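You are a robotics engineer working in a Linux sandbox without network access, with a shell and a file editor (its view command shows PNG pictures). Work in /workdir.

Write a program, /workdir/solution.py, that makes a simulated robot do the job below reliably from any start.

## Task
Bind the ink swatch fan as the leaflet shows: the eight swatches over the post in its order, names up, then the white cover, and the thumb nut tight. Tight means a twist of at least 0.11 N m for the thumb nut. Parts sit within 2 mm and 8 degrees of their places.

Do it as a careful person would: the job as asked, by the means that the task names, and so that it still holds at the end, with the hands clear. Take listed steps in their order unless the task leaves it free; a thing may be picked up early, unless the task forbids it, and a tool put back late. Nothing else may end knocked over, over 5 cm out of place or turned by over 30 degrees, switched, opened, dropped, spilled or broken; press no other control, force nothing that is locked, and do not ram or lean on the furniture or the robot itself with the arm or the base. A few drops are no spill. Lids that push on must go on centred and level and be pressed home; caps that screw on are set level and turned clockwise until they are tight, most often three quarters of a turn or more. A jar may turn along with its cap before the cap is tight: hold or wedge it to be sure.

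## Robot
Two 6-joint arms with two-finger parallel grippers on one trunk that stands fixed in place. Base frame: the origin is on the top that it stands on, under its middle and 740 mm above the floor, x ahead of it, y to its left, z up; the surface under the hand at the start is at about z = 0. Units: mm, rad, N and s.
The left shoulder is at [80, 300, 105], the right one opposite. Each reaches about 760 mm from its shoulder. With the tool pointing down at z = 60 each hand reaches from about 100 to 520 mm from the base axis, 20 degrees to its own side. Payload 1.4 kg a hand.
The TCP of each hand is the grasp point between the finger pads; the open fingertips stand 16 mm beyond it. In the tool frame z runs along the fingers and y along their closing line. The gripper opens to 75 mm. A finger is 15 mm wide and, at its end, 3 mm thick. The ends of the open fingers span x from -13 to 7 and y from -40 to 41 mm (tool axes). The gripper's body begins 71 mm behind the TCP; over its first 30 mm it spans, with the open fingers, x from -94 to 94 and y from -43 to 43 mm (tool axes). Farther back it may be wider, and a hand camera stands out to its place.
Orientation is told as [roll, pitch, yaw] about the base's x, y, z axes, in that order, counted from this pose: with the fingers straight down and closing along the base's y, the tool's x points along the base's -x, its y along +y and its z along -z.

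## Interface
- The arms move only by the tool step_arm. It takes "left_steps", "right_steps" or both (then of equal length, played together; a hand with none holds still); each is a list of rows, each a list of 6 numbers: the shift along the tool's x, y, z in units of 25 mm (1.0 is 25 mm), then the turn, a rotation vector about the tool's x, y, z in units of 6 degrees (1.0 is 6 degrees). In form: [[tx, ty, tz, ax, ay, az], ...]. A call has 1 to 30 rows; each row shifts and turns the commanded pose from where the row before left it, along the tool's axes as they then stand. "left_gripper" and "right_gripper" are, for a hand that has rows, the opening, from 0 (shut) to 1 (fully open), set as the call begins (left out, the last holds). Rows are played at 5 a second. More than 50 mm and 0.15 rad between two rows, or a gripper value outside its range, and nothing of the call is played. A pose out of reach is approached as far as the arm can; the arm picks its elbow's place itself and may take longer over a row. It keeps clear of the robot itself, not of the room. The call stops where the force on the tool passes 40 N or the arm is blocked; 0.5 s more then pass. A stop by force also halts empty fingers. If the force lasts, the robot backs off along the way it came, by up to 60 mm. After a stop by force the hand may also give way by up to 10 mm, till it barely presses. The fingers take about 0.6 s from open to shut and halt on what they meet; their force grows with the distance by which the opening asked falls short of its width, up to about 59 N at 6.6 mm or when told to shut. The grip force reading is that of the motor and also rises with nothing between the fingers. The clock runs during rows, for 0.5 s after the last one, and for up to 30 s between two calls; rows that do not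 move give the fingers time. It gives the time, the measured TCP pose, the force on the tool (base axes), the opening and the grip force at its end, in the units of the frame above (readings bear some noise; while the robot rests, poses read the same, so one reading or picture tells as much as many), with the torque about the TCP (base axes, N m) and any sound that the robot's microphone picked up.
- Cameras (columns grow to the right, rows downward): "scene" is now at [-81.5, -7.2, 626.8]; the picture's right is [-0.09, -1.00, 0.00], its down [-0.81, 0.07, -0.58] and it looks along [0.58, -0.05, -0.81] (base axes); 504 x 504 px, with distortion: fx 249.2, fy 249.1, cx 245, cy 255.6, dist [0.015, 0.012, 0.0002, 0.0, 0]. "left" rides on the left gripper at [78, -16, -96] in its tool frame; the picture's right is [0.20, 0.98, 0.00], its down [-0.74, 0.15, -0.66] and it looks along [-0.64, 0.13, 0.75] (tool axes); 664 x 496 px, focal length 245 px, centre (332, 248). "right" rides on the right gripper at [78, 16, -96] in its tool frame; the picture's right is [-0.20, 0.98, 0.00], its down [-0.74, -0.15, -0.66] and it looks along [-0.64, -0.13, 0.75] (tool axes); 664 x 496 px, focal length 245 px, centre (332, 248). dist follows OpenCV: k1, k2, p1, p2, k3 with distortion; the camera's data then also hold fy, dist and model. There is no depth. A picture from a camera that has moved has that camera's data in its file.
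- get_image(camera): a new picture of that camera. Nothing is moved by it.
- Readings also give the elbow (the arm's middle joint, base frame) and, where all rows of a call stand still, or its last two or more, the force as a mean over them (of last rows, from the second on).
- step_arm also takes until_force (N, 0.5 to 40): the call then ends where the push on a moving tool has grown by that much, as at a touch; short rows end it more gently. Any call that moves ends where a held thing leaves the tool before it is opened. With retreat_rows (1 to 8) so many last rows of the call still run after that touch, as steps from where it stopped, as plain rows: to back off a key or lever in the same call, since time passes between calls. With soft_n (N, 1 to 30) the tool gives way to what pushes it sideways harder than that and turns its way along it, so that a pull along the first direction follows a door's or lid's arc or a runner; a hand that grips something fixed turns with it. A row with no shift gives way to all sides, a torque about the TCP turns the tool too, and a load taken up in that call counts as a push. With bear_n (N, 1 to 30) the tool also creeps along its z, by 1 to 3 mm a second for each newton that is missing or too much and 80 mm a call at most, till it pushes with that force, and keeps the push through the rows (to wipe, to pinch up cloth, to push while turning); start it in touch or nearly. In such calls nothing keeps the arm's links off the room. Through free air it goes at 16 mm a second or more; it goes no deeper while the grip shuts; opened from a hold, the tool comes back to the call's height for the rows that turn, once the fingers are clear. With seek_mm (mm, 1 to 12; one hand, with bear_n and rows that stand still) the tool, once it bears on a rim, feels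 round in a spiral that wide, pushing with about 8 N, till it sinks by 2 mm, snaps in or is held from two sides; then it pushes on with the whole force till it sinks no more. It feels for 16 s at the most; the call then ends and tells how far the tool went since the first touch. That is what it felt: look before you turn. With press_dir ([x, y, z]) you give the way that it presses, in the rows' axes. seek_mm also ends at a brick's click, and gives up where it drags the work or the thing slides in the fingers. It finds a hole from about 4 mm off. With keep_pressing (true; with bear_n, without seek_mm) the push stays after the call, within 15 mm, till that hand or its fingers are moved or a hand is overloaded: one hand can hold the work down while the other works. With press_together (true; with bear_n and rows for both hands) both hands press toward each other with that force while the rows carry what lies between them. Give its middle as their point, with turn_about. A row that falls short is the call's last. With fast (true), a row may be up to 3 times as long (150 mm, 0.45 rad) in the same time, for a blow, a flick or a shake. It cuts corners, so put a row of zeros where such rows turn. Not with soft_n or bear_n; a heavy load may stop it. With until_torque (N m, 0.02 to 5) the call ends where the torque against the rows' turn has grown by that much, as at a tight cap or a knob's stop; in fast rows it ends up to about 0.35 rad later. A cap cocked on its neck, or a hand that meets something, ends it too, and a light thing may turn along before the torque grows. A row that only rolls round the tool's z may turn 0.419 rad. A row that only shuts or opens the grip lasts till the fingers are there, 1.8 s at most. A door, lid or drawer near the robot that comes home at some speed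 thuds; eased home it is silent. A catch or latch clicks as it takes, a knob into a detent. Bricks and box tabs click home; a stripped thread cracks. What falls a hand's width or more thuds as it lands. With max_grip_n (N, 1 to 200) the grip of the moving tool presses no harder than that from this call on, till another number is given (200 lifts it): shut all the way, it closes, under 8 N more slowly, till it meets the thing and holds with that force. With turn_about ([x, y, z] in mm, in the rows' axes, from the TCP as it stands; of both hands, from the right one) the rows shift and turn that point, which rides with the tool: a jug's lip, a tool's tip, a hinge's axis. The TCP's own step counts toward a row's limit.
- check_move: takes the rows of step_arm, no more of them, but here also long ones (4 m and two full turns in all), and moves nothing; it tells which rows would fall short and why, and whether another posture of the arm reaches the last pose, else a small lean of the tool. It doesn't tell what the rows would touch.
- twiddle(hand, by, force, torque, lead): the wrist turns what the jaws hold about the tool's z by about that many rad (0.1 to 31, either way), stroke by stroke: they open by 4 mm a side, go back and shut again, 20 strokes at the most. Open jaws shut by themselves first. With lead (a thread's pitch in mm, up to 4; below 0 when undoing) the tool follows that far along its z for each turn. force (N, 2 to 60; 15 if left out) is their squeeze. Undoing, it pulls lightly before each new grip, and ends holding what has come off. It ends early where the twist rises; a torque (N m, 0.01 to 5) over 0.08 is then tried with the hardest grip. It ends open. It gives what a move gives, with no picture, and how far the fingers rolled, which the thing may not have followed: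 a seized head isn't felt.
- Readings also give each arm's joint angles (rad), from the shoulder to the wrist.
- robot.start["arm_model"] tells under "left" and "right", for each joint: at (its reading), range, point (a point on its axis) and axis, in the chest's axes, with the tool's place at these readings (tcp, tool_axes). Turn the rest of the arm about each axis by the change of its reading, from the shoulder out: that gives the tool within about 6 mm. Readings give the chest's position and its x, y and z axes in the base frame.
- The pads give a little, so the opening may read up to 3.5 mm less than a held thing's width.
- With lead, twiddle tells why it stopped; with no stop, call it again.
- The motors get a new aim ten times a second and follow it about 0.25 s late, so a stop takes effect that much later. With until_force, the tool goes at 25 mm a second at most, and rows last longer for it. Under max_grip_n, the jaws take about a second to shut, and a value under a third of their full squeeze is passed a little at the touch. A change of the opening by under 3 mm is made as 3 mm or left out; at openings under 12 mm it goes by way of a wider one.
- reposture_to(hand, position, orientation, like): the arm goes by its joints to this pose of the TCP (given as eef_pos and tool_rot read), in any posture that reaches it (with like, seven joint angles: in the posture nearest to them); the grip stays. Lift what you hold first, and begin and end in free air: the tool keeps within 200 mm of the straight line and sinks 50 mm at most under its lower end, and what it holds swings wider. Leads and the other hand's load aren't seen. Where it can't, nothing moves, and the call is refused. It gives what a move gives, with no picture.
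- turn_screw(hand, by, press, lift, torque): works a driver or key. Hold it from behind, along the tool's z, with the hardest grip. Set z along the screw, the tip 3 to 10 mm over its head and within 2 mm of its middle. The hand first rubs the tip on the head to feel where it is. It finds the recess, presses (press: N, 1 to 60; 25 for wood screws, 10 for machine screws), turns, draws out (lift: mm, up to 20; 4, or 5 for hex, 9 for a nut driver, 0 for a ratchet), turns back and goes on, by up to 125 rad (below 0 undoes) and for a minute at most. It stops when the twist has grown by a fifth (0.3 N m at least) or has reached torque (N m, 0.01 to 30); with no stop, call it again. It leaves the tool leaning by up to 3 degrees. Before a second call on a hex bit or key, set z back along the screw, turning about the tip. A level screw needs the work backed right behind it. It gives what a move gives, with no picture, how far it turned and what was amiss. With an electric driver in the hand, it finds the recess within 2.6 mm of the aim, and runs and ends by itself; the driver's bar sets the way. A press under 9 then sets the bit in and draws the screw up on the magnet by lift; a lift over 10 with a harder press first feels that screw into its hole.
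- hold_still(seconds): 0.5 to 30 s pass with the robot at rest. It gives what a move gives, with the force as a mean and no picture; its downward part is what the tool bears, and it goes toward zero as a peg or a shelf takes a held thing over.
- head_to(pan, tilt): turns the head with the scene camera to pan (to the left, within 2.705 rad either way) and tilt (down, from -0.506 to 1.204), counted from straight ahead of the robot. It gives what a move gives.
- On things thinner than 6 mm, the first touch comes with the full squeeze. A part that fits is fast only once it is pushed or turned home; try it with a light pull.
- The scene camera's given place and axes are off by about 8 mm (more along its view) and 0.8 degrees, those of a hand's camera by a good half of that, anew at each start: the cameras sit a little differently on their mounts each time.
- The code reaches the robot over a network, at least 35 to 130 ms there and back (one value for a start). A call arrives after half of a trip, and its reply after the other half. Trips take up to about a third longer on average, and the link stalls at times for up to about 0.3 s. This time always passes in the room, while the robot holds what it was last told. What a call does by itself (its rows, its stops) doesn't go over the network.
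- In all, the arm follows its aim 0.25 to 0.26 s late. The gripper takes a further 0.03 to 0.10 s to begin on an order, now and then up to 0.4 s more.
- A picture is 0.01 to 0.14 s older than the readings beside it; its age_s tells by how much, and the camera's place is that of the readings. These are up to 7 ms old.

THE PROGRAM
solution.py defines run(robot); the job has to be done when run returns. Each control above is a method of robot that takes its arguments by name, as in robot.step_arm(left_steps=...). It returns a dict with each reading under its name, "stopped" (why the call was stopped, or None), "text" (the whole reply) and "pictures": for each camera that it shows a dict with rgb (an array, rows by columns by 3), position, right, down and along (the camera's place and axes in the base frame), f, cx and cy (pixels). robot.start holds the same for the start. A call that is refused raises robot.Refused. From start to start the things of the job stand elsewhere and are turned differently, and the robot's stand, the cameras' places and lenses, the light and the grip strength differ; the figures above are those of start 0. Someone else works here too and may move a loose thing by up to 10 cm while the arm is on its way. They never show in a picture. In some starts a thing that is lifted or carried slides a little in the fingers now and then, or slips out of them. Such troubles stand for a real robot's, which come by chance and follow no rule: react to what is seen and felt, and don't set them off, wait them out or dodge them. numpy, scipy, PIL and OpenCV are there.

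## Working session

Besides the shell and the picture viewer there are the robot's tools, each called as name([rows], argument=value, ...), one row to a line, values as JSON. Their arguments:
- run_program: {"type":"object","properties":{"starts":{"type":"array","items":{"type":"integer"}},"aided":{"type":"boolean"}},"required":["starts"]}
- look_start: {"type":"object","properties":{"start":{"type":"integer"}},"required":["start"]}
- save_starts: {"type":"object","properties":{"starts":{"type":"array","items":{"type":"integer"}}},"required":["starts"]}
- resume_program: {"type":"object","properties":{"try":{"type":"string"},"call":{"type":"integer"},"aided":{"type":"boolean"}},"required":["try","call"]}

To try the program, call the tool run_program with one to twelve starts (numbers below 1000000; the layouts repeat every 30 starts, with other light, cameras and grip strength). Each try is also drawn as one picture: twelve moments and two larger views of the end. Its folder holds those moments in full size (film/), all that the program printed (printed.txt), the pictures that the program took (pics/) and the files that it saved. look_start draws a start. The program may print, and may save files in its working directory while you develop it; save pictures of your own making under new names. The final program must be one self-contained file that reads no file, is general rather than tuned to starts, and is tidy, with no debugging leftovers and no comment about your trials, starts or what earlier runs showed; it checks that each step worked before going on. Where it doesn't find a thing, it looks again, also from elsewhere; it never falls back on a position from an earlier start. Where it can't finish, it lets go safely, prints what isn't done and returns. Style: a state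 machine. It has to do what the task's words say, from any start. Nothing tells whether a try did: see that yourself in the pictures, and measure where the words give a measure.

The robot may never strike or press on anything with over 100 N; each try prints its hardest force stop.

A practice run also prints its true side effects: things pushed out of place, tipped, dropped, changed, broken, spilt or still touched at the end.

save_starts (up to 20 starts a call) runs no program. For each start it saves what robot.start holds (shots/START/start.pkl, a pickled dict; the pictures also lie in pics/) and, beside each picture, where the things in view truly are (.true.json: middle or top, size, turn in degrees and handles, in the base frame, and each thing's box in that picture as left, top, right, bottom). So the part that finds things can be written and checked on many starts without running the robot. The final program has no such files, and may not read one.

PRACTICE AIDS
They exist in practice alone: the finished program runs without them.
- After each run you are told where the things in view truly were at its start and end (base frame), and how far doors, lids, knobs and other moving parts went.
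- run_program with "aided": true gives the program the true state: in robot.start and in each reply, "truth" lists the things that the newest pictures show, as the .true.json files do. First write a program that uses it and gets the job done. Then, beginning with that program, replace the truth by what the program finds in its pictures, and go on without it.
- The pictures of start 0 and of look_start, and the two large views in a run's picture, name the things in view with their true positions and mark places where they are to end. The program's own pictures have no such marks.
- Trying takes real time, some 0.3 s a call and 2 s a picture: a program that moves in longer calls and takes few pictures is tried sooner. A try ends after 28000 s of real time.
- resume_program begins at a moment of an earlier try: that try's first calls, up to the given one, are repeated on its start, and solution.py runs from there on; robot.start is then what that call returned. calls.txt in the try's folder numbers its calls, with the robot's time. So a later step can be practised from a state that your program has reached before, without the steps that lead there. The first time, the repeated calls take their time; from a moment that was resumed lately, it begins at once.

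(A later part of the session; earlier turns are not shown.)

run_program(starts=[60,67,69,70,72,73,74,76,77,79,80,81])

```text
start 60: the program ran to its end; ended at 1321 s after 708 calls; force stops 0; side effects: none; picture: runs/025_start60/film.png
truly, at the start (base frame, mm): red swatch middle [252.0, 35.0, 20.0], turned 0.0 degrees; orange swatch middle [388.0, 35.0, 20.0], turned -180.0 degrees; yellow swatch middle [388.0, -285.0, 20.0], turned 0.0 degrees; green swatch middle [252.0, 175.0, 20.0], turned 0.0 degrees; blue swatch middle [252.0, -215.0, 20.0], turned -180.0 degrees; purple swatch middle [388.0, 175.0, 20.0], turned -180.0 degrees; brown swatch middle [388.0, -215.0, 20.0], turned 0.0 degrees; grey swatch middle [252.0, 105.0, 20.0], turned -180.0 degrees; fan front cover middle [388.0, 105.0, 21.0], turned 0.0 degrees; thumb nut middle [389.0, -337.0, 17.0], turned 173.0 degrees; fan back cover middle [320.0, -90.0, 32.0], turned -90.0 degrees; beige project board middle [320.0, -90.0, 23.0], turned -90.0 degrees; green t-shirt middle [521.0, 598.0, 34.0], its own corners (two of the hem, then the upper outer ends) [[489.0, 587.0, 13.0], [515.0, 580.0, 5.0], [579.0, 512.0, 5.0], [494.0, 698.0, 6.0]], the middle of its top edge [565.0, 615.0, 6.0], 21% lying open; shirt basket middle [520.0, 600.0, 43.0], turned -90.0 degrees; leaflet middle [578.0, -1.0, 133.0], turned -91.0 degrees; folded red t-shirt middle [95.0, 605.0, 31.0], turned -89.0 degrees
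truly, at the end (base frame, mm): red swatch middle [327.0, -91.0, 25.0], turned -101.0 degrees; orange swatch middle [327.0, -91.0, 26.0], turned -102.0 degrees; yellow swatch middle [327.0, -91.0, 28.0], turned -101.0 degrees; green swatch middle [327.0, -91.0, 30.0], turned -102.0 degrees; blue swatch middle [327.0, -91.0, 32.0], turned -102.0 degrees; purple swatch middle [327.0, -91.0, 34.0], turned -102.0 degrees; brown swatch middle [327.0, -91.0, 36.0], turned -102.0 degrees; grey swatch middle [327.0, -91.0, 38.0], turned -102.0 degrees; fan front cover middle [327.0, -91.0, 41.0], turned -102.0 degrees; thumb nut middle [336.0, -47.0, 49.0], turned 135.0 degrees; folded red t-shirt middle [95.0, 605.0, 31.0], turned -89.0 degrees; green t-shirt middle [521.0, 598.0, 34.0], its own corners (two of the hem, then the upper outer ends) [[489.0, 587.0, 13.0], [515.0, 580.0, 5.0], [579.0, 512.0, 5.0], [494.0, 698.0, 6.0]], the middle of its top edge [565.0, 615.0, 6.0], 21% lying open; folded red t-shirt middle [105.0, 609.0, 10.0], turned -91.0 degrees; shirt basket middle [520.0, 600.0, 43.0], turned -90.0 degrees; fan back cover middle [327.0, -91.0, 36.0], turned -101.0 degrees; beige project board middle [320.0, -91.0, 23.0], turned -90.0 degrees
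thread: test drop
lay_out: test drop
lay_out: test drop
thread: test drop
lay_out: test drop
lay_out: test drop
lay_out: test drop
lay_out: test drop
thread: test drop
thread: test drop
Not done: the nut is on the post, but not known to be tight.
real 3122 cpu 95

start 67: the program ran to its end; ended at 1045 s after 549 calls; force stops 0; side effects: none; picture: runs/025_start67/film.png
truly, at the start (base frame, mm): red swatch middle [302.0, 185.0, 20.0], turned 0.0 degrees; orange swatch middle [438.0, 185.0, 20.0], turned -180.0 degrees; yellow swatch middle [438.0, -135.0, 20.0], turned 0.0 degrees; green swatch middle [302.0, 325.0, 20.0], turned 0.0 degrees; blue swatch middle [302.0, -65.0, 20.0], turned -180.0 degrees; purple swatch middle [438.0, 325.0, 20.0], turned -180.0 degrees; brown swatch middle [438.0, -65.0, 20.0], turned 0.0 degrees; grey swatch middle [302.0, 255.0, 20.0], turned -180.0 degrees; fan front cover middle [438.0, 255.0, 21.0], turned 0.0 degrees; thumb nut middle [288.0, -222.0, 17.0], turned -128.0 degrees; fan back cover middle [370.0, 60.0, 32.0], turned -90.0 degrees; beige project board middle [370.0, 60.0, 23.0], turned -90.0 degrees; leaflet middle [630.0, 60.0, 133.0], turned -90.0 degrees
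truly, at the end (base frame, mm): brown swatch middle [369.0, 60.0, 33.0], turned -89.0 degrees; fan front cover middle [369.0, 61.0, 37.0], turned -89.0 degrees; thumb nut middle [368.0, 105.0, 45.0], turned 45.0 degrees; folded red t-shirt middle [145.0, 755.0, 31.0], turned -89.0 degrees; folded red t-shirt middle [155.0, 759.0, 10.0], turned -91.0 degrees; fan back cover middle [369.0, 60.0, 32.0], turned -90.0 degrees; beige project board middle [369.0, 60.0, 23.0], turned -90.0 degrees
thread: test drop
lay_out: test drop
lay_out: test drop
thread: test drop
lay_out: test drop
lay_out: test drop
thread: test drop
pick: test drop
pick: stopped in row 4 (left hand): the held thing left the tool; the commanded pose is now the measured one
thread: test drop
thread: test drop
turn_nut: the left hand fell short of its pose
The fan is bound and its nut is tight.
real 2105 cpu 82

start 69: the program ran to its end; ended at 390 s after 202 calls; force stops 0; side effects: none; picture: runs/025_start69/film.png
truly, at the start (base frame, mm): red swatch middle [252.0, 85.0, 20.0], turned 0.0 degrees; orange swatch middle [388.0, 85.0, 20.0], turned -180.0 degrees; yellow swatch middle [388.0, -235.0, 20.0], turned 0.0 degrees; green swatch middle [252.0, 225.0, 20.0], turned 0.0 degrees; blue swatch middle [252.0, -165.0, 20.0], turned -180.0 degrees; purple swatch middle [388.0, 225.0, 20.0], turned -180.0 degrees; brown swatch middle [388.0, -165.0, 20.0], turned 0.0 degrees; grey swatch middle [252.0, 155.0, 20.0], turned -180.0 degrees; fan front cover middle [388.0, 155.0, 21.0], turned 0.0 degrees; thumb nut middle [255.0, -83.0, 17.0], turned 175.0 degrees; fan back cover middle [320.0, -40.0, 32.0], turned -90.0 degrees; beige project board middle [320.0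, -40.0, 23.0], turned -90.0 degrees; leaflet middle [585.0, -38.0, 133.0], turned -91.0 degrees; green t-shirt middle [521.0, 648.0, 34.0], its own corners (two of the hem, then the upper outer ends) [[489.0, 637.0, 13.0], [515.0, 630.0, 5.0], [579.0, 562.0, 5.0], [494.0, 748.0, 6.0]], the middle of its top edge [565.0, 665.0, 6.0], 21% lying open; shirt basket middle [520.0, 650.0, 43.0], turned -90.0 degrees
truly, at the end (base frame, mm): red swatch middle [320.0, -40.0, 21.0], turned -90.0 degrees; orange swatch middle [319.0, -39.0, 23.0], turned -91.0 degrees; yellow swatch middle [201.0, -3.0, 11.0], turned 6.0 degrees; green swatch middle [252.0, 225.0, 20.0], turned 0.0 degrees; blue swatch middle [252.0, -165.0, 20.0], turned -180.0 degrees; purple swatch middle [388.0, 225.0, 20.0], turned -180.0 degrees; brown swatch middle [388.0, -165.0, 20.0], turned 0.0 degrees; grey swatch middle [252.0, 155.0, 20.0], turned -180.0 degrees; fan front cover middle [388.0, 155.0, 21.0], turned 0.0 degrees; thumb nut middle [240.0, -53.0, 17.0], turned -123.0 degrees; folded red t-shirt middle [95.0, 655.0, 31.0], turned -89.0 degrees; folded red t-shirt middle [105.0, 659.0, 10.0], turned -91.0 degrees; green t-shirt middle [521.0, 648.0, 34.0], its own corners (two of the hem, then the upper outer ends) [[489.0, 637.0, 13.0], [515.0, 630.0, 5.0], [579.0, 562.0, 5.0], [494.0, 748.0, 6.0]], the middle of its top edge [565.0, 665.0, 6.0], 21% lying open; shirt basket middle [520.0, 650.0, 43.0], turned -90.0 degrees; fan back cover middle [320.0, -40.0, 32.0], turned -90.0 degrees; beige project board middle [320.0, -40.0, 23.0], turned -90.0 degrees
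thread: test drop
lay_out: test drop
pick: the orange part isn't as it was in the fingers
pick: stopped in row 3 (right hand): the held thing left the tool; the commanded pose is now the measured one
lay_out: test drop
lay_out: test drop
lay_out: the left hand fell short of its pose
lay_out: the left hand fell short of its pose
lay_out: the left hand fell short of its pose
lay_out: the left hand fell short of its pose
lay_out: the left hand fell short of its pose
lay_out: the left hand fell short of its pose
lay_out: the left hand fell short of its pose
recover: stopped in row 4 (left hand): the held thing left the tool; the commanded pose is now the measured one
Not done: these parts are not on the post: yellow, green, blue, purple, brown, grey, cover, nut
real 621 cpu 51

start 70: the program ran to its end; ended at 1405 s after 677 calls; force stops 0; side effects: none; picture: runs/025_start70/film.png
truly, at the start (base frame, mm): red swatch middle [202.0, 85.0, 20.0], turned 0.0 degrees; orange swatch middle [338.0, 85.0, 20.0], turned -180.0 degrees; yellow swatch middle [338.0, -235.0, 20.0], turned 0.0 degrees; green swatch middle [202.0, 225.0, 20.0], turned 0.0 degrees; blue swatch middle [202.0, -165.0, 20.0], turned -180.0 degrees; purple swatch middle [338.0, 225.0, 20.0], turned -180.0 degrees; brown swatch middle [338.0, -165.0, 20.0], turned 0.0 degrees; grey swatch middle [202.0, 155.0, 20.0], turned -180.0 degrees; fan front cover middle [338.0, 155.0, 21.0], turned 0.0 degrees; thumb nut middle [287.0, -308.0, 17.0], turned -53.0 degrees; leaflet middle [536.0, -27.0, 133.0], turned -91.0 degrees; fan back cover middle [270.0, -40.0, 32.0], turned -90.0 degrees; beige project board middle [270.0, -40.0, 23.0], turned -90.0 degrees; green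 t-shirt middle [471.0, 648.0, 34.0], its own corners (two of the hem, then the upper outer ends) [[439.0, 637.0, 13.0], [465.0, 630.0, 5.0], [529.0, 562.0, 5.0], [444.0, 748.0, 6.0]], the middle of its top edge [515.0, 665.0, 6.0], 21% lying open; shirt basket middle [470.0, 650.0, 43.0], turned -90.0 degrees
truly, at the end (base frame, mm): brown swatch middle [243.0, -56.0, 37.0], turned -67.0 degrees; fan front cover middle [239.0, -56.0, 46.0], turned -67.0 degrees; thumb nut middle [220.0, -15.0, 49.0], turned 15.0 degrees; green t-shirt middle [471.0, 648.0, 34.0], its own corners (two of the hem, then the upper outer ends) [[439.0, 637.0, 13.0], [465.0, 630.0, 5.0], [529.0, 562.0, 5.0], [444.0, 748.0, 6.0]], the middle of its top edge [515.0, 665.0, 6.0], 21% lying open; folded red t-shirt middle [45.0, 655.0, 31.0], turned -89.0 degrees; shirt basket middle [470.0, 650.0, 43.0], turned -90.0 degrees; folded red t-shirt middle [55.0, 659.0, 10.0], turned -91.0 degrees; fan back cover middle [241.0, -57.0, 35.0], turned -69.0 degrees; beige project board middle [252.0, -43.0, 23.0], turned -88.0 degrees
thread: test drop
lay_out: test drop
thread: test drop
lay_out: test drop
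lay_out: test drop
lay_out: test drop
thread: test drop
lay_out: test drop
thread: test drop
pick: the cover part isn't as it was in the fingers
lay_out: stopped in row 8 (right hand): the held thing left the tool; the commanded pose is now the measured one
thread: test drop
search: the left hand fell short of its pose
search: the left hand fell short of its pose
search: the left hand fell short of its pose
search: the left hand fell short of its pose
Not done: these parts are not on the post: nut
real 2603 cpu 115

start 72: the program ran to its end; ended at 1058 s after 554 calls; force stops 0; side effects: none; picture: runs/025_start72/film.png
truly, at the start (base frame, mm): red swatch middle [252.0, 85.0, 20.0], turned 0.0 degrees; orange swatch middle [388.0, 85.0, 20.0], turned -180.0 degrees; yellow swatch middle [388.0, -235.0, 20.0], turned 0.0 degrees; green swatch middle [252.0, 225.0, 20.0], turned 0.0 degrees; blue swatch middle [252.0, -165.0, 20.0], turned -180.0 degrees; purple swatch middle [388.0, 225.0, 20.0], turned -180.0 degrees; brown swatch middle [388.0, -165.0, 20.0], turned 0.0 degrees; grey swatch middle [252.0, 155.0, 20.0], turned -180.0 degrees; fan front cover middle [388.0, 155.0, 21.0], turned 0.0 degrees; thumb nut middle [380.0, -295.0, 17.0], turned 5.0 degrees; fan back cover middle [320.0, -40.0, 32.0], turned -90.0 degrees; beige project board middle [320.0, -40.0, 23.0], turned -90.0 degrees; leaflet middle [582.0, -24.0, 133.0], turned -89.0 degrees; green t-shirt middle [521.0, 648.0, 34.0], its own corners (two of the hem, then the upper outer ends) [[489.0, 637.0, 13.0], [515.0, 630.0, 5.0], [579.0, 562.0, 5.0], [494.0, 748.0, 6.0]], the middle of its top edge [565.0, 665.0, 6.0], 21% lying open; shirt basket middle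 [520.0, 650.0, 43.0], turned -90.0 degrees
truly, at the end (base frame, mm): red swatch middle [293.0, -45.0, 23.0], turned -92.0 degrees; orange swatch middle [293.0, -45.0, 25.0], turned -92.0 degrees; yellow swatch middle [278.0, -42.0, 26.0], turned -74.0 degrees; green swatch middle [275.0, -43.0, 27.0], turned -69.0 degrees; blue swatch middle [234.0, -49.0, 11.0], turned -82.0 degrees; purple swatch middle [226.0, -48.0, 13.0], turned -83.0 degrees; brown swatch middle [217.0, -47.0, 15.0], turned -83.0 degrees; grey swatch middle [229.0, 151.0, 20.0], turned 178.0 degrees; fan front cover middle [365.0, 147.0, 21.0], turned -2.0 degrees; thumb nut middle [345.0, -302.0, 17.0], turned 4.0 degrees; folded red t-shirt middle [95.0, 655.0, 31.0], turned -89.0 degrees; folded red t-shirt middle [105.0, 659.0, 10.0], turned -91.0 degrees; green t-shirt middle [521.0, 648.0, 34.0], its own corners (two of the hem, then the upper outer ends) [[489.0, 637.0, 13.0], [515.0, 630.0, 5.0], [579.0, 562.0, 5.0], [494.0, 748.0, 6.0]], the middle of its top edge [565.0, 665.0, 6.0], 21% lying open; shirt basket middle [520.0, 650.0, 43.0], turned -90.0 degrees; fan back cover middle [291.0, -45.0, 34.0], turned -92.0 degrees
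thread: test drop
pick: the hand doesn't get to the orange part
lay_out: test drop
thread: test drop
pick: the yellow part isn't as it was in the fingers
pick: the yellow part isn't as it was in the fingers
recover: stopped in row 1 (left hand): the held thing left the tool; the commanded pose is now the measured one
lay_out: test drop
lay_out: test drop
lay_out: test drop
lay_out: test drop
pick: stopped in row 4 (left hand): the held thing left the tool; the commanded pose is now the measured one
Not done: these parts are not on the post: brown, grey, cover, nut
real 2338 cpu 101

start 73: the program ran to its end; ended at 782 s after 415 calls; force stops 0; side effects: none; picture: runs/025_start73/film.png
truly, at the start (base frame, mm): red swatch middle [252.0, 85.0, 20.0], turned 0.0 degrees; orange swatch middle [388.0, 85.0, 20.0], turned -180.0 degrees; yellow swatch middle [388.0, -235.0, 20.0], turned 0.0 degrees; green swatch middle [252.0, 225.0, 20.0], turned 0.0 degrees; blue swatch middle [252.0, -165.0, 20.0], turned -180.0 degrees; purple swatch middle [388.0, 225.0, 20.0], turned -180.0 degrees; brown swatch middle [388.0, -165.0, 20.0], turned 0.0 degrees; grey swatch middle [252.0, 155.0, 20.0], turned -180.0 degrees; fan front cover middle [388.0, 155.0, 21.0], turned 0.0 degrees; thumb nut middle [410.0, -298.0, 17.0], turned -100.0 degrees; leaflet middle [578.0, -77.0, 133.0], turned -91.0 degrees; fan back cover middle [320.0, -40.0, 32.0], turned -90.0 degrees; beige project board middle [320.0, -40.0, 23.0], turned -90.0 degrees; green t-shirt middle [521.0, 648.0, 34.0], its own corners (two of the hem, then the upper outer ends) [[489.0, 637.0, 13.0], [515.0, 630.0, 5.0], [579.0, 562.0, 5.0], [494.0, 748.0, 6.0]], the middle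 of its top edge [565.0, 665.0, 6.0], 21% lying open; shirt basket middle [520.0, 650.0, 43.0], turned -90.0 degrees
truly, at the end (base frame, mm): red swatch middle [320.0, -40.0, 21.0], turned -91.0 degrees; orange swatch middle [321.0, -41.0, 23.0], turned -90.0 degrees; yellow swatch middle [321.0, -40.0, 25.0], turned -90.0 degrees; green swatch middle [320.0, -41.0, 27.0], turned -90.0 degrees; blue swatch middle [320.0, -41.0, 29.0], turned -90.0 degrees; purple swatch middle [321.0, -41.0, 31.0], turned -90.0 degrees; brown swatch middle [321.0, -41.0, 33.0], turned -90.0 degrees; grey swatch middle [276.0, -24.0, 28.0], turned -24.0 degrees; fan front cover middle [241.0, -40.0, 12.0], turned -89.0 degrees; thumb nut middle [410.0, -298.0, 17.0], turned -100.0 degrees; folded red t-shirt middle [95.0, 655.0, 31.0], turned -89.0 degrees; folded red t-shirt middle [105.0, 659.0, 10.0], turned -91.0 degrees; green t-shirt middle [521.0, 648.0, 34.0], its own corners (two of the hem, then the upper outer ends) [[489.0, 637.0, 13.0], [515.0, 630.0, 5.0], [579.0, 562.0, 5.0], [494.0, 748.0, 6.0]], the middle of its top edge [565.0, 665.0, 6.0], 21% lying open; shirt basket middle [520.0, 650.0, 43.0], turned -90.0 degrees; fan back cover middle [320.0, -40.0, 32.0], turned -90.0 degrees; beige project board middle [320.0, -40.0, 23.0], turned -90.0 degrees
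lower: test drop
lay_out: test drop
lay_out: test drop
pick: test drop
pick: test drop
lay_out: test drop
pick: the left hand fell short of its pose
pick: the left hand fell short of its pose
lay_out: test drop
pick: the right hand fell short of its pose
lay_out: test drop
pick: the hand doesn't get to the grey part
pick: the hand doesn't get to the grey part
pick: the hand doesn't get to the grey part
Not done: these parts are not on the post: grey, cover, nut
real 1519 cpu 81

start 74: the program ran to its end; ended at 506 s after 254 calls; force stops 0; side effects: none; picture: runs/025_start74/film.png
truly, at the start (base frame, mm): red swatch middle [252.0, 185.0, 20.0], turned 0.0 degrees; orange swatch middle [388.0, 185.0, 20.0], turned -180.0 degrees; yellow swatch middle [388.0, -135.0, 20.0], turned 0.0 degrees; green swatch middle [252.0, 325.0, 20.0], turned 0.0 degrees; blue swatch middle [252.0, -65.0, 20.0], turned -180.0 degrees; purple swatch middle [388.0, 325.0, 20.0], turned -180.0 degrees; brown swatch middle [388.0, -65.0, 20.0], turned 0.0 degrees; grey swatch middle [252.0, 255.0, 20.0], turned -180.0 degrees; fan front cover middle [388.0, 255.0, 21.0], turned 0.0 degrees; thumb nut middle [352.0, -199.0, 17.0], turned 142.0 degrees; fan back cover middle [320.0, 60.0, 32.0], turned -90.0 degrees; beige project board middle [320.0, 60.0, 23.0], turned -90.0 degrees; leaflet middle [573.0, 69.0, 133.0], turned -90.0 degrees
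truly, at the end (base frame, mm): red swatch middle [320.0, 60.0, 23.0], turned -90.0 degrees; orange swatch middle [320.0, 60.0, 25.0], turned -89.0 degrees; yellow swatch middle [321.0, 60.0, 27.0], turned -90.0 degrees; green swatch middle [251.0, 325.0, 20.0], turned 0.0 degrees; blue swatch middle [252.0, -65.0, 20.0], turned -180.0 degrees; purple swatch middle [387.0, 325.0, 20.0], turned -180.0 degrees; brown swatch middle [388.0, -65.0, 20.0], turned 0.0 degrees; grey swatch middle [252.0, 255.0, 20.0], turned -180.0 degrees; fan front cover middle [388.0, 255.0, 21.0], turned 0.0 degrees; thumb nut middle [352.0, -199.0, 17.0], turned 142.0 degrees; folded red t-shirt middle [95.0, 755.0, 31.0], turned -89.0 degrees; folded red t-shirt middle [105.0, 759.0, 10.0], turned -91.0 degrees; fan back cover middle [321.0, 60.0, 34.0], turned -90.0 degrees; green t-shirt middle [521.0, 748.0, 34.0], its own corners (two of the hem, then the upper outer ends) [[489.0, 737.0, 13.0], [515.0, 730.0, 5.0], [579.0, 662.0, 5.0], [494.0, 848.0, 6.0]], the middle of its top edge [565.0, 765.0, 6.0], 21% lying open; beige project board middle [320.0, 60.0, 23.0], turned -90.0 degrees; shirt basket middle [520.0, 750.0, 43.0], turned -90.0 degrees
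thread: test drop
pick: test drop
lay_out: stopped in row 29 (left hand): the held thing left the tool; the commanded pose is now the measured one
pick: the yellow part isn't as it was in the fingers
pick: the yellow part isn't as it was in the fingers
pick: the yellow part isn't as it was in the fingers
Not done: these parts are not on the post: yellow, green, blue, purple, brown, grey, cover, nut
real 788 cpu 56

start 76: the program ran to its end; ended at 924 s after 474 calls; force stops 0; side effects: none; picture: runs/025_start76/film.png
truly, at the start (base frame, mm): red swatch middle [302.0, 235.0, 20.0], turned 0.0 degrees; orange swatch middle [438.0, 235.0, 20.0], turned -180.0 degrees; yellow swatch middle [438.0, -85.0, 20.0], turned 0.0 degrees; green swatch middle [302.0, 375.0, 20.0], turned 0.0 degrees; blue swatch middle [302.0, -15.0, 20.0], turned -180.0 degrees; purple swatch middle [438.0, 375.0, 20.0], turned -180.0 degrees; brown swatch middle [438.0, -15.0, 20.0], turned 0.0 degrees; grey swatch middle [302.0, 305.0, 20.0], turned -180.0 degrees; fan front cover middle [438.0, 305.0, 21.0], turned 0.0 degrees; thumb nut middle [349.0, -176.0, 17.0], turned -17.0 degrees; fan back cover middle [370.0, 110.0, 32.0], turned -90.0 degrees; beige project board middle [370.0, 110.0, 23.0], turned -90.0 degrees; leaflet middle [633.0, 79.0, 133.0], turned -92.0 degrees
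truly, at the end (base frame, mm): grey swatch middle [369.0, 110.0, 35.0], turned -90.0 degrees; fan front cover middle [370.0, 110.0, 37.0], turned -90.0 degrees; thumb nut middle [370.0, 155.0, 45.0], turned 152.0 degrees; fan back cover middle [370.0, 110.0, 32.0], turned -90.0 degrees; beige project board middle [370.0, 110.0, 23.0], turned -90.0 degrees
thread: test drop
lay_out: test drop
pick: test drop
thread: test drop
lay_out: test drop
lay_out: test drop
thread: test drop
thread: stopped in row 4 (left hand): the held thing left the tool; the commanded pose is now the measured one
lay_out: test drop
thread: test drop
lay_out: test drop
The fan is bound and its nut is tight.
real 1980 cpu 74

start 77: the program ran to its end; ended at 1356 s after 676 calls; force stops 0; side effects: none; picture: runs/025_start77/film.png
truly, at the start (base frame, mm): red swatch middle [252.0, 35.0, 20.0], turned 0.0 degrees; orange swatch middle [388.0, 35.0, 20.0], turned -180.0 degrees; yellow swatch middle [388.0, -285.0, 20.0], turned 0.0 degrees; green swatch middle [252.0, 175.0, 20.0], turned 0.0 degrees; blue swatch middle [252.0, -215.0, 20.0], turned -180.0 degrees; purple swatch middle [388.0, 175.0, 20.0], turned -180.0 degrees; brown swatch middle [388.0, -215.0, 20.0], turned 0.0 degrees; grey swatch middle [252.0, 105.0, 20.0], turned -180.0 degrees; fan front cover middle [388.0, 105.0, 21.0], turned 0.0 degrees; thumb nut middle [374.0, -369.0, 17.0], turned 136.0 degrees; fan back cover middle [320.0, -90.0, 32.0], turned -90.0 degrees; beige project board middle [320.0, -90.0, 23.0], turned -90.0 degrees; leaflet middle [583.0, -116.0, 133.0], turned -91.0 degrees; green t-shirt middle [521.0, 598.0, 34.0], its own corners (two of the hem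, then the upper outer ends) [[489.0, 587.0, 13.0], [515.0, 580.0, 5.0], [579.0, 512.0, 5.0], [494.0, 698.0, 6.0]], the middle of its top edge [565.0, 615.0, 6.0], 21% lying open; shirt basket middle [520.0, 600.0, 43.0], turned -90.0 degrees; folded red t-shirt middle [95.0, 605.0, 31.0], turned -89.0 degrees
truly, at the end (base frame, mm): red swatch middle [320.0, -90.0, 21.0], turned -91.0 degrees; orange swatch middle [320.0, -90.0, 23.0], turned -91.0 degrees; yellow swatch middle [321.0, -90.0, 25.0], turned -91.0 degrees; green swatch middle [320.0, -90.0, 27.0], turned -91.0 degrees; purple swatch middle [320.0, -90.0, 31.0], turned -90.0 degrees; brown swatch middle [320.0, -90.0, 33.0], turned -90.0 degrees; grey swatch middle [320.0, -90.0, 35.0], turned -90.0 degrees; fan front cover middle [320.0, -89.0, 37.0], turned -90.0 degrees; thumb nut middle [320.0, -45.0, 45.0], turned 33.0 degrees; folded red t-shirt middle [95.0, 605.0, 31.0], turned -89.0 degrees; folded red t-shirt middle [105.0, 609.0, 10.0], turned -91.0 degrees; green t-shirt middle [521.0, 598.0, 34.0], its own corners (two of the hem, then the upper outer ends) [[489.0, 587.0, 13.0], [515.0, 580.0, 5.0], [579.0, 512.0, 5.0], [494.0, 698.0, 6.0]], the middle of its top edge [565.0, 615.0, 6.0], 21% lying open; shirt basket middle [520.0, 600.0, 43.0], turned -90.0 degrees; fan back cover middle [320.0, -90.0, 32.0], turned -90.0 degrees; beige project board middle [320.0, -90.0, 23.0], turned -90.0 degrees; leaflet middle [583.0, -116.0, 133.0], turned -91.0 degrees
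thread: test drop
pick: test drop
pick: test drop
thread: test drop
lay_out: test drop
lay_out: stopped in row 5 (left hand): the held thing left the tool; the commanded pose is now the measured one
thread: stopped in row 4 (left hand): the held thing left the tool; the commanded pose is now the measured one
lay_out: test drop
lay_out: test drop
pick: the purple part isn't as it was in the fingers
lay_out: test drop
pick: stopped in row 4 (right hand): the held thing left the tool; the commanded pose is now the measured one
thread: test drop
thread: test drop
The fan is bound and its nut is tight.
real 2721 cpu 109

start 79: the program ran to its end; ended at 1240 s after 660 calls; force stops 0; side effects: none; picture: runs/025_start79/film.png
truly, at the start (base frame, mm): red swatch middle [252.0, 185.0, 20.0], turned 0.0 degrees; orange swatch middle [388.0, 185.0, 20.0], turned -180.0 degrees; yellow swatch middle [388.0, -135.0, 20.0], turned 0.0 degrees; green swatch middle [252.0, 325.0, 20.0], turned 0.0 degrees; blue swatch middle [252.0, -65.0, 20.0], turned -180.0 degrees; purple swatch middle [388.0, 325.0, 20.0], turned -180.0 degrees; brown swatch middle [388.0, -65.0, 20.0], turned 0.0 degrees; grey swatch middle [252.0, 255.0, 20.0], turned -180.0 degrees; fan front cover middle [388.0, 255.0, 21.0], turned 0.0 degrees; thumb nut middle [417.0, -218.0, 17.0], turned -58.0 degrees; fan back cover middle [320.0, 60.0, 32.0], turned -90.0 degrees; beige project board middle [320.0, 60.0, 23.0], turned -90.0 degrees; leaflet middle [580.0, 47.0, 133.0], turned -88.0 degrees
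truly, at the end (base frame, mm): grey swatch middle [320.0, 60.0, 35.0], turned -90.0 degrees; fan front cover middle [320.0, 61.0, 37.0], turned -90.0 degrees; thumb nut middle [321.0, 105.0, 45.0], turned 94.0 degrees; folded red t-shirt middle [95.0, 755.0, 31.0], turned -89.0 degrees; folded red t-shirt middle [105.0, 759.0, 10.0], turned -91.0 degrees; beige project board middle [320.0, 60.0, 23.0], turned -90.0 degrees; green t-shirt middle [521.0, 748.0, 34.0], its own corners (two of the hem, then the upper outer ends) [[489.0, 737.0, 13.0], [515.0, 730.0, 5.0], [579.0, 662.0, 5.0], [494.0, 848.0, 6.0]], the middle of its top edge [565.0, 765.0, 6.0], 21% lying open; shirt basket middle [520.0, 750.0, 43.0], turned -90.0 degrees
thread: test drop
lay_out: test drop
lay_out: test drop
thread: test drop
pick: the green part isn't as it was in the fingers
thread: test drop
lay_out: test drop
thread: test drop
pick: the brown part isn't as it was in the fingers
lay_out: stopped in row 10 (left hand): the held thing left the tool; the commanded pose is now the measured one
lay_out: test drop
thread: test drop
lay_out: test drop
The fan is bound and its nut is tight.
real 2481 cpu 116

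start 80: the program ran to its end; ended at 1082 s after 586 calls; force stops 0; side effects: none; picture: runs/025_start80/film.png
truly, at the start (base frame, mm): red swatch middle [302.0, 185.0, 20.0], turned 0.0 degrees; orange swatch middle [438.0, 185.0, 20.0], turned -180.0 degrees; yellow swatch middle [438.0, -135.0, 20.0], turned 0.0 degrees; green swatch middle [302.0, 325.0, 20.0], turned 0.0 degrees; blue swatch middle [302.0, -65.0, 20.0], turned -180.0 degrees; purple swatch middle [438.0, 325.0, 20.0], turned -180.0 degrees; brown swatch middle [438.0, -65.0, 20.0], turned 0.0 degrees; grey swatch middle [302.0, 255.0, 20.0], turned -180.0 degrees; fan front cover middle [438.0, 255.0, 21.0], turned 0.0 degrees; thumb nut middle [400.0, -225.0, 17.0], turned -92.0 degrees; fan back cover middle [370.0, 60.0, 32.0], turned -90.0 degrees; beige project board middle [370.0, 60.0, 23.0], turned -90.0 degrees; leaflet middle [630.0, 60.0, 133.0], turned -90.0 degrees
truly, at the end (base frame, mm): fan front cover middle [370.0, 60.0, 37.0], turned -91.0 degrees; thumb nut middle [371.0, 105.0, 45.0], turned 67.0 degrees; folded red t-shirt middle [145.0, 755.0, 31.0], turned -89.0 degrees; folded red t-shirt middle [155.0, 759.0, 10.0], turned -91.0 degrees; fan back cover middle [370.0, 60.0, 32.0], turned -90.0 degrees; beige project board middle [370.0, 60.0, 23.0], turned -90.0 degrees
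thread: test drop
lay_out: test drop
thread: test drop
thread: test drop
lay_out: test drop
lay_out: test drop
thread: test drop
lay_out: test drop
thread: test drop
lay_out: test drop
pick: the nut part isn't as it was in the fingers
The fan is bound and its nut is tight.
real 2083 cpu 86

start 81: the program ran to its end; ended at 1141 s after 575 calls; force stops 0; side effects: none; picture: runs/025_start81/film.png
truly, at the start (base frame, mm): red swatch middle [252.0, 35.0, 20.0], turned 0.0 degrees; orange swatch middle [388.0, 35.0, 20.0], turned -180.0 degrees; yellow swatch middle [388.0, -285.0, 20.0], turned 0.0 degrees; green swatch middle [252.0, 175.0, 20.0], turned 0.0 degrees; blue swatch middle [252.0, -215.0, 20.0], turned -180.0 degrees; purple swatch middle [388.0, 175.0, 20.0], turned -180.0 degrees; brown swatch middle [388.0, -215.0, 20.0], turned 0.0 degrees; grey swatch middle [252.0, 105.0, 20.0], turned -180.0 degrees; fan front cover middle [388.0, 105.0, 21.0], turned 0.0 degrees; thumb nut middle [262.0, -322.0, 17.0], turned -142.0 degrees; fan back cover middle [320.0, -90.0, 32.0], turned -90.0 degrees; beige project board middle [320.0, -90.0, 23.0], turned -90.0 degrees; leaflet middle [587.0, -46.0, 133.0], turned -89.0 degrees; green t-shirt middle [521.0, 598.0, 34.0], its own corners (two of the hem, then the upper outer ends) [[489.0, 587.0, 13.0], [515.0, 580.0, 5.0], [579.0, 512.0, 5.0], [494.0, 698.0, 6.0]], the middle of its top edge [565.0, 615.0, 6.0], 21% lying open; shirt basket middle [520.0, 600.0, 43.0], turned -90.0 degrees; folded red t-shirt middle [95.0, 605.0, 31.0], turned -89.0 degrees
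truly, at the end (base frame, mm): red swatch middle [320.0, -90.0, 21.0], turned -90.0 degrees; yellow swatch middle [320.0, -90.0, 25.0], turned -90.0 degrees; green swatch middle [320.0, -90.0, 27.0], turned -90.0 degrees; blue swatch middle [320.0, -90.0, 29.0], turned -90.0 degrees; purple swatch middle [320.0, -90.0, 31.0], turned -90.0 degrees; brown swatch middle [320.0, -90.0, 33.0], turned -90.0 degrees; grey swatch middle [320.0, -90.0, 35.0], turned -90.0 degrees; fan front cover middle [320.0, -90.0, 37.0], turned -90.0 degrees; thumb nut middle [320.0, -45.0, 45.0], turned -164.0 degrees; folded red t-shirt middle [95.0, 605.0, 31.0], turned -89.0 degrees; folded red t-shirt middle [105.0, 609.0, 10.0], turned -91.0 degrees; green t-shirt middle [521.0, 598.0, 34.0], its own corners (two of the hem, then the upper outer ends) [[489.0, 587.0, 13.0], [515.0, 580.0, 5.0], [579.0, 512.0, 5.0], [494.0, 698.0, 6.0]], the middle of its top edge [565.0, 615.0, 6.0], 21% lying open; shirt basket middle [520.0, 600.0, 43.0], turned -90.0 degrees; fan back cover middle [320.0, -90.0, 32.0], turned -90.0 degrees; beige project board middle [320.0, -90.0, 23.0], turned -90.0 degrees
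thread: test drop
thread: test drop
lay_out: test drop
thread: test drop
pick: the green part isn't as it was in the fingers
lay_out: test drop
lay_out: test drop
pick: test drop
pick: test drop
thread: test drop
thread: test drop
The fan is bound and its nut is tight.
real 2228 cpu 83
```

```bash
cd /workdir; ls; wc -l src/*.py; ls runs | tail -15
```

```text
__pycache__
dev
pics
runs
shots
solution.py
src
start0
view
  271 src/a_geometry.py
  408 src/b_vision.py
  281 src/c_arm.py
  364 src/d_table.py
  247 src/e_plan.py
  400 src/f_job.py
 1971 total
022_start8
023_start18
024_start18
025_start60
025_start67
025_start69
025_start70
025_start72
025_start73
025_start74
025_start76
025_start77
025_start79
025_start80
025_start81
```

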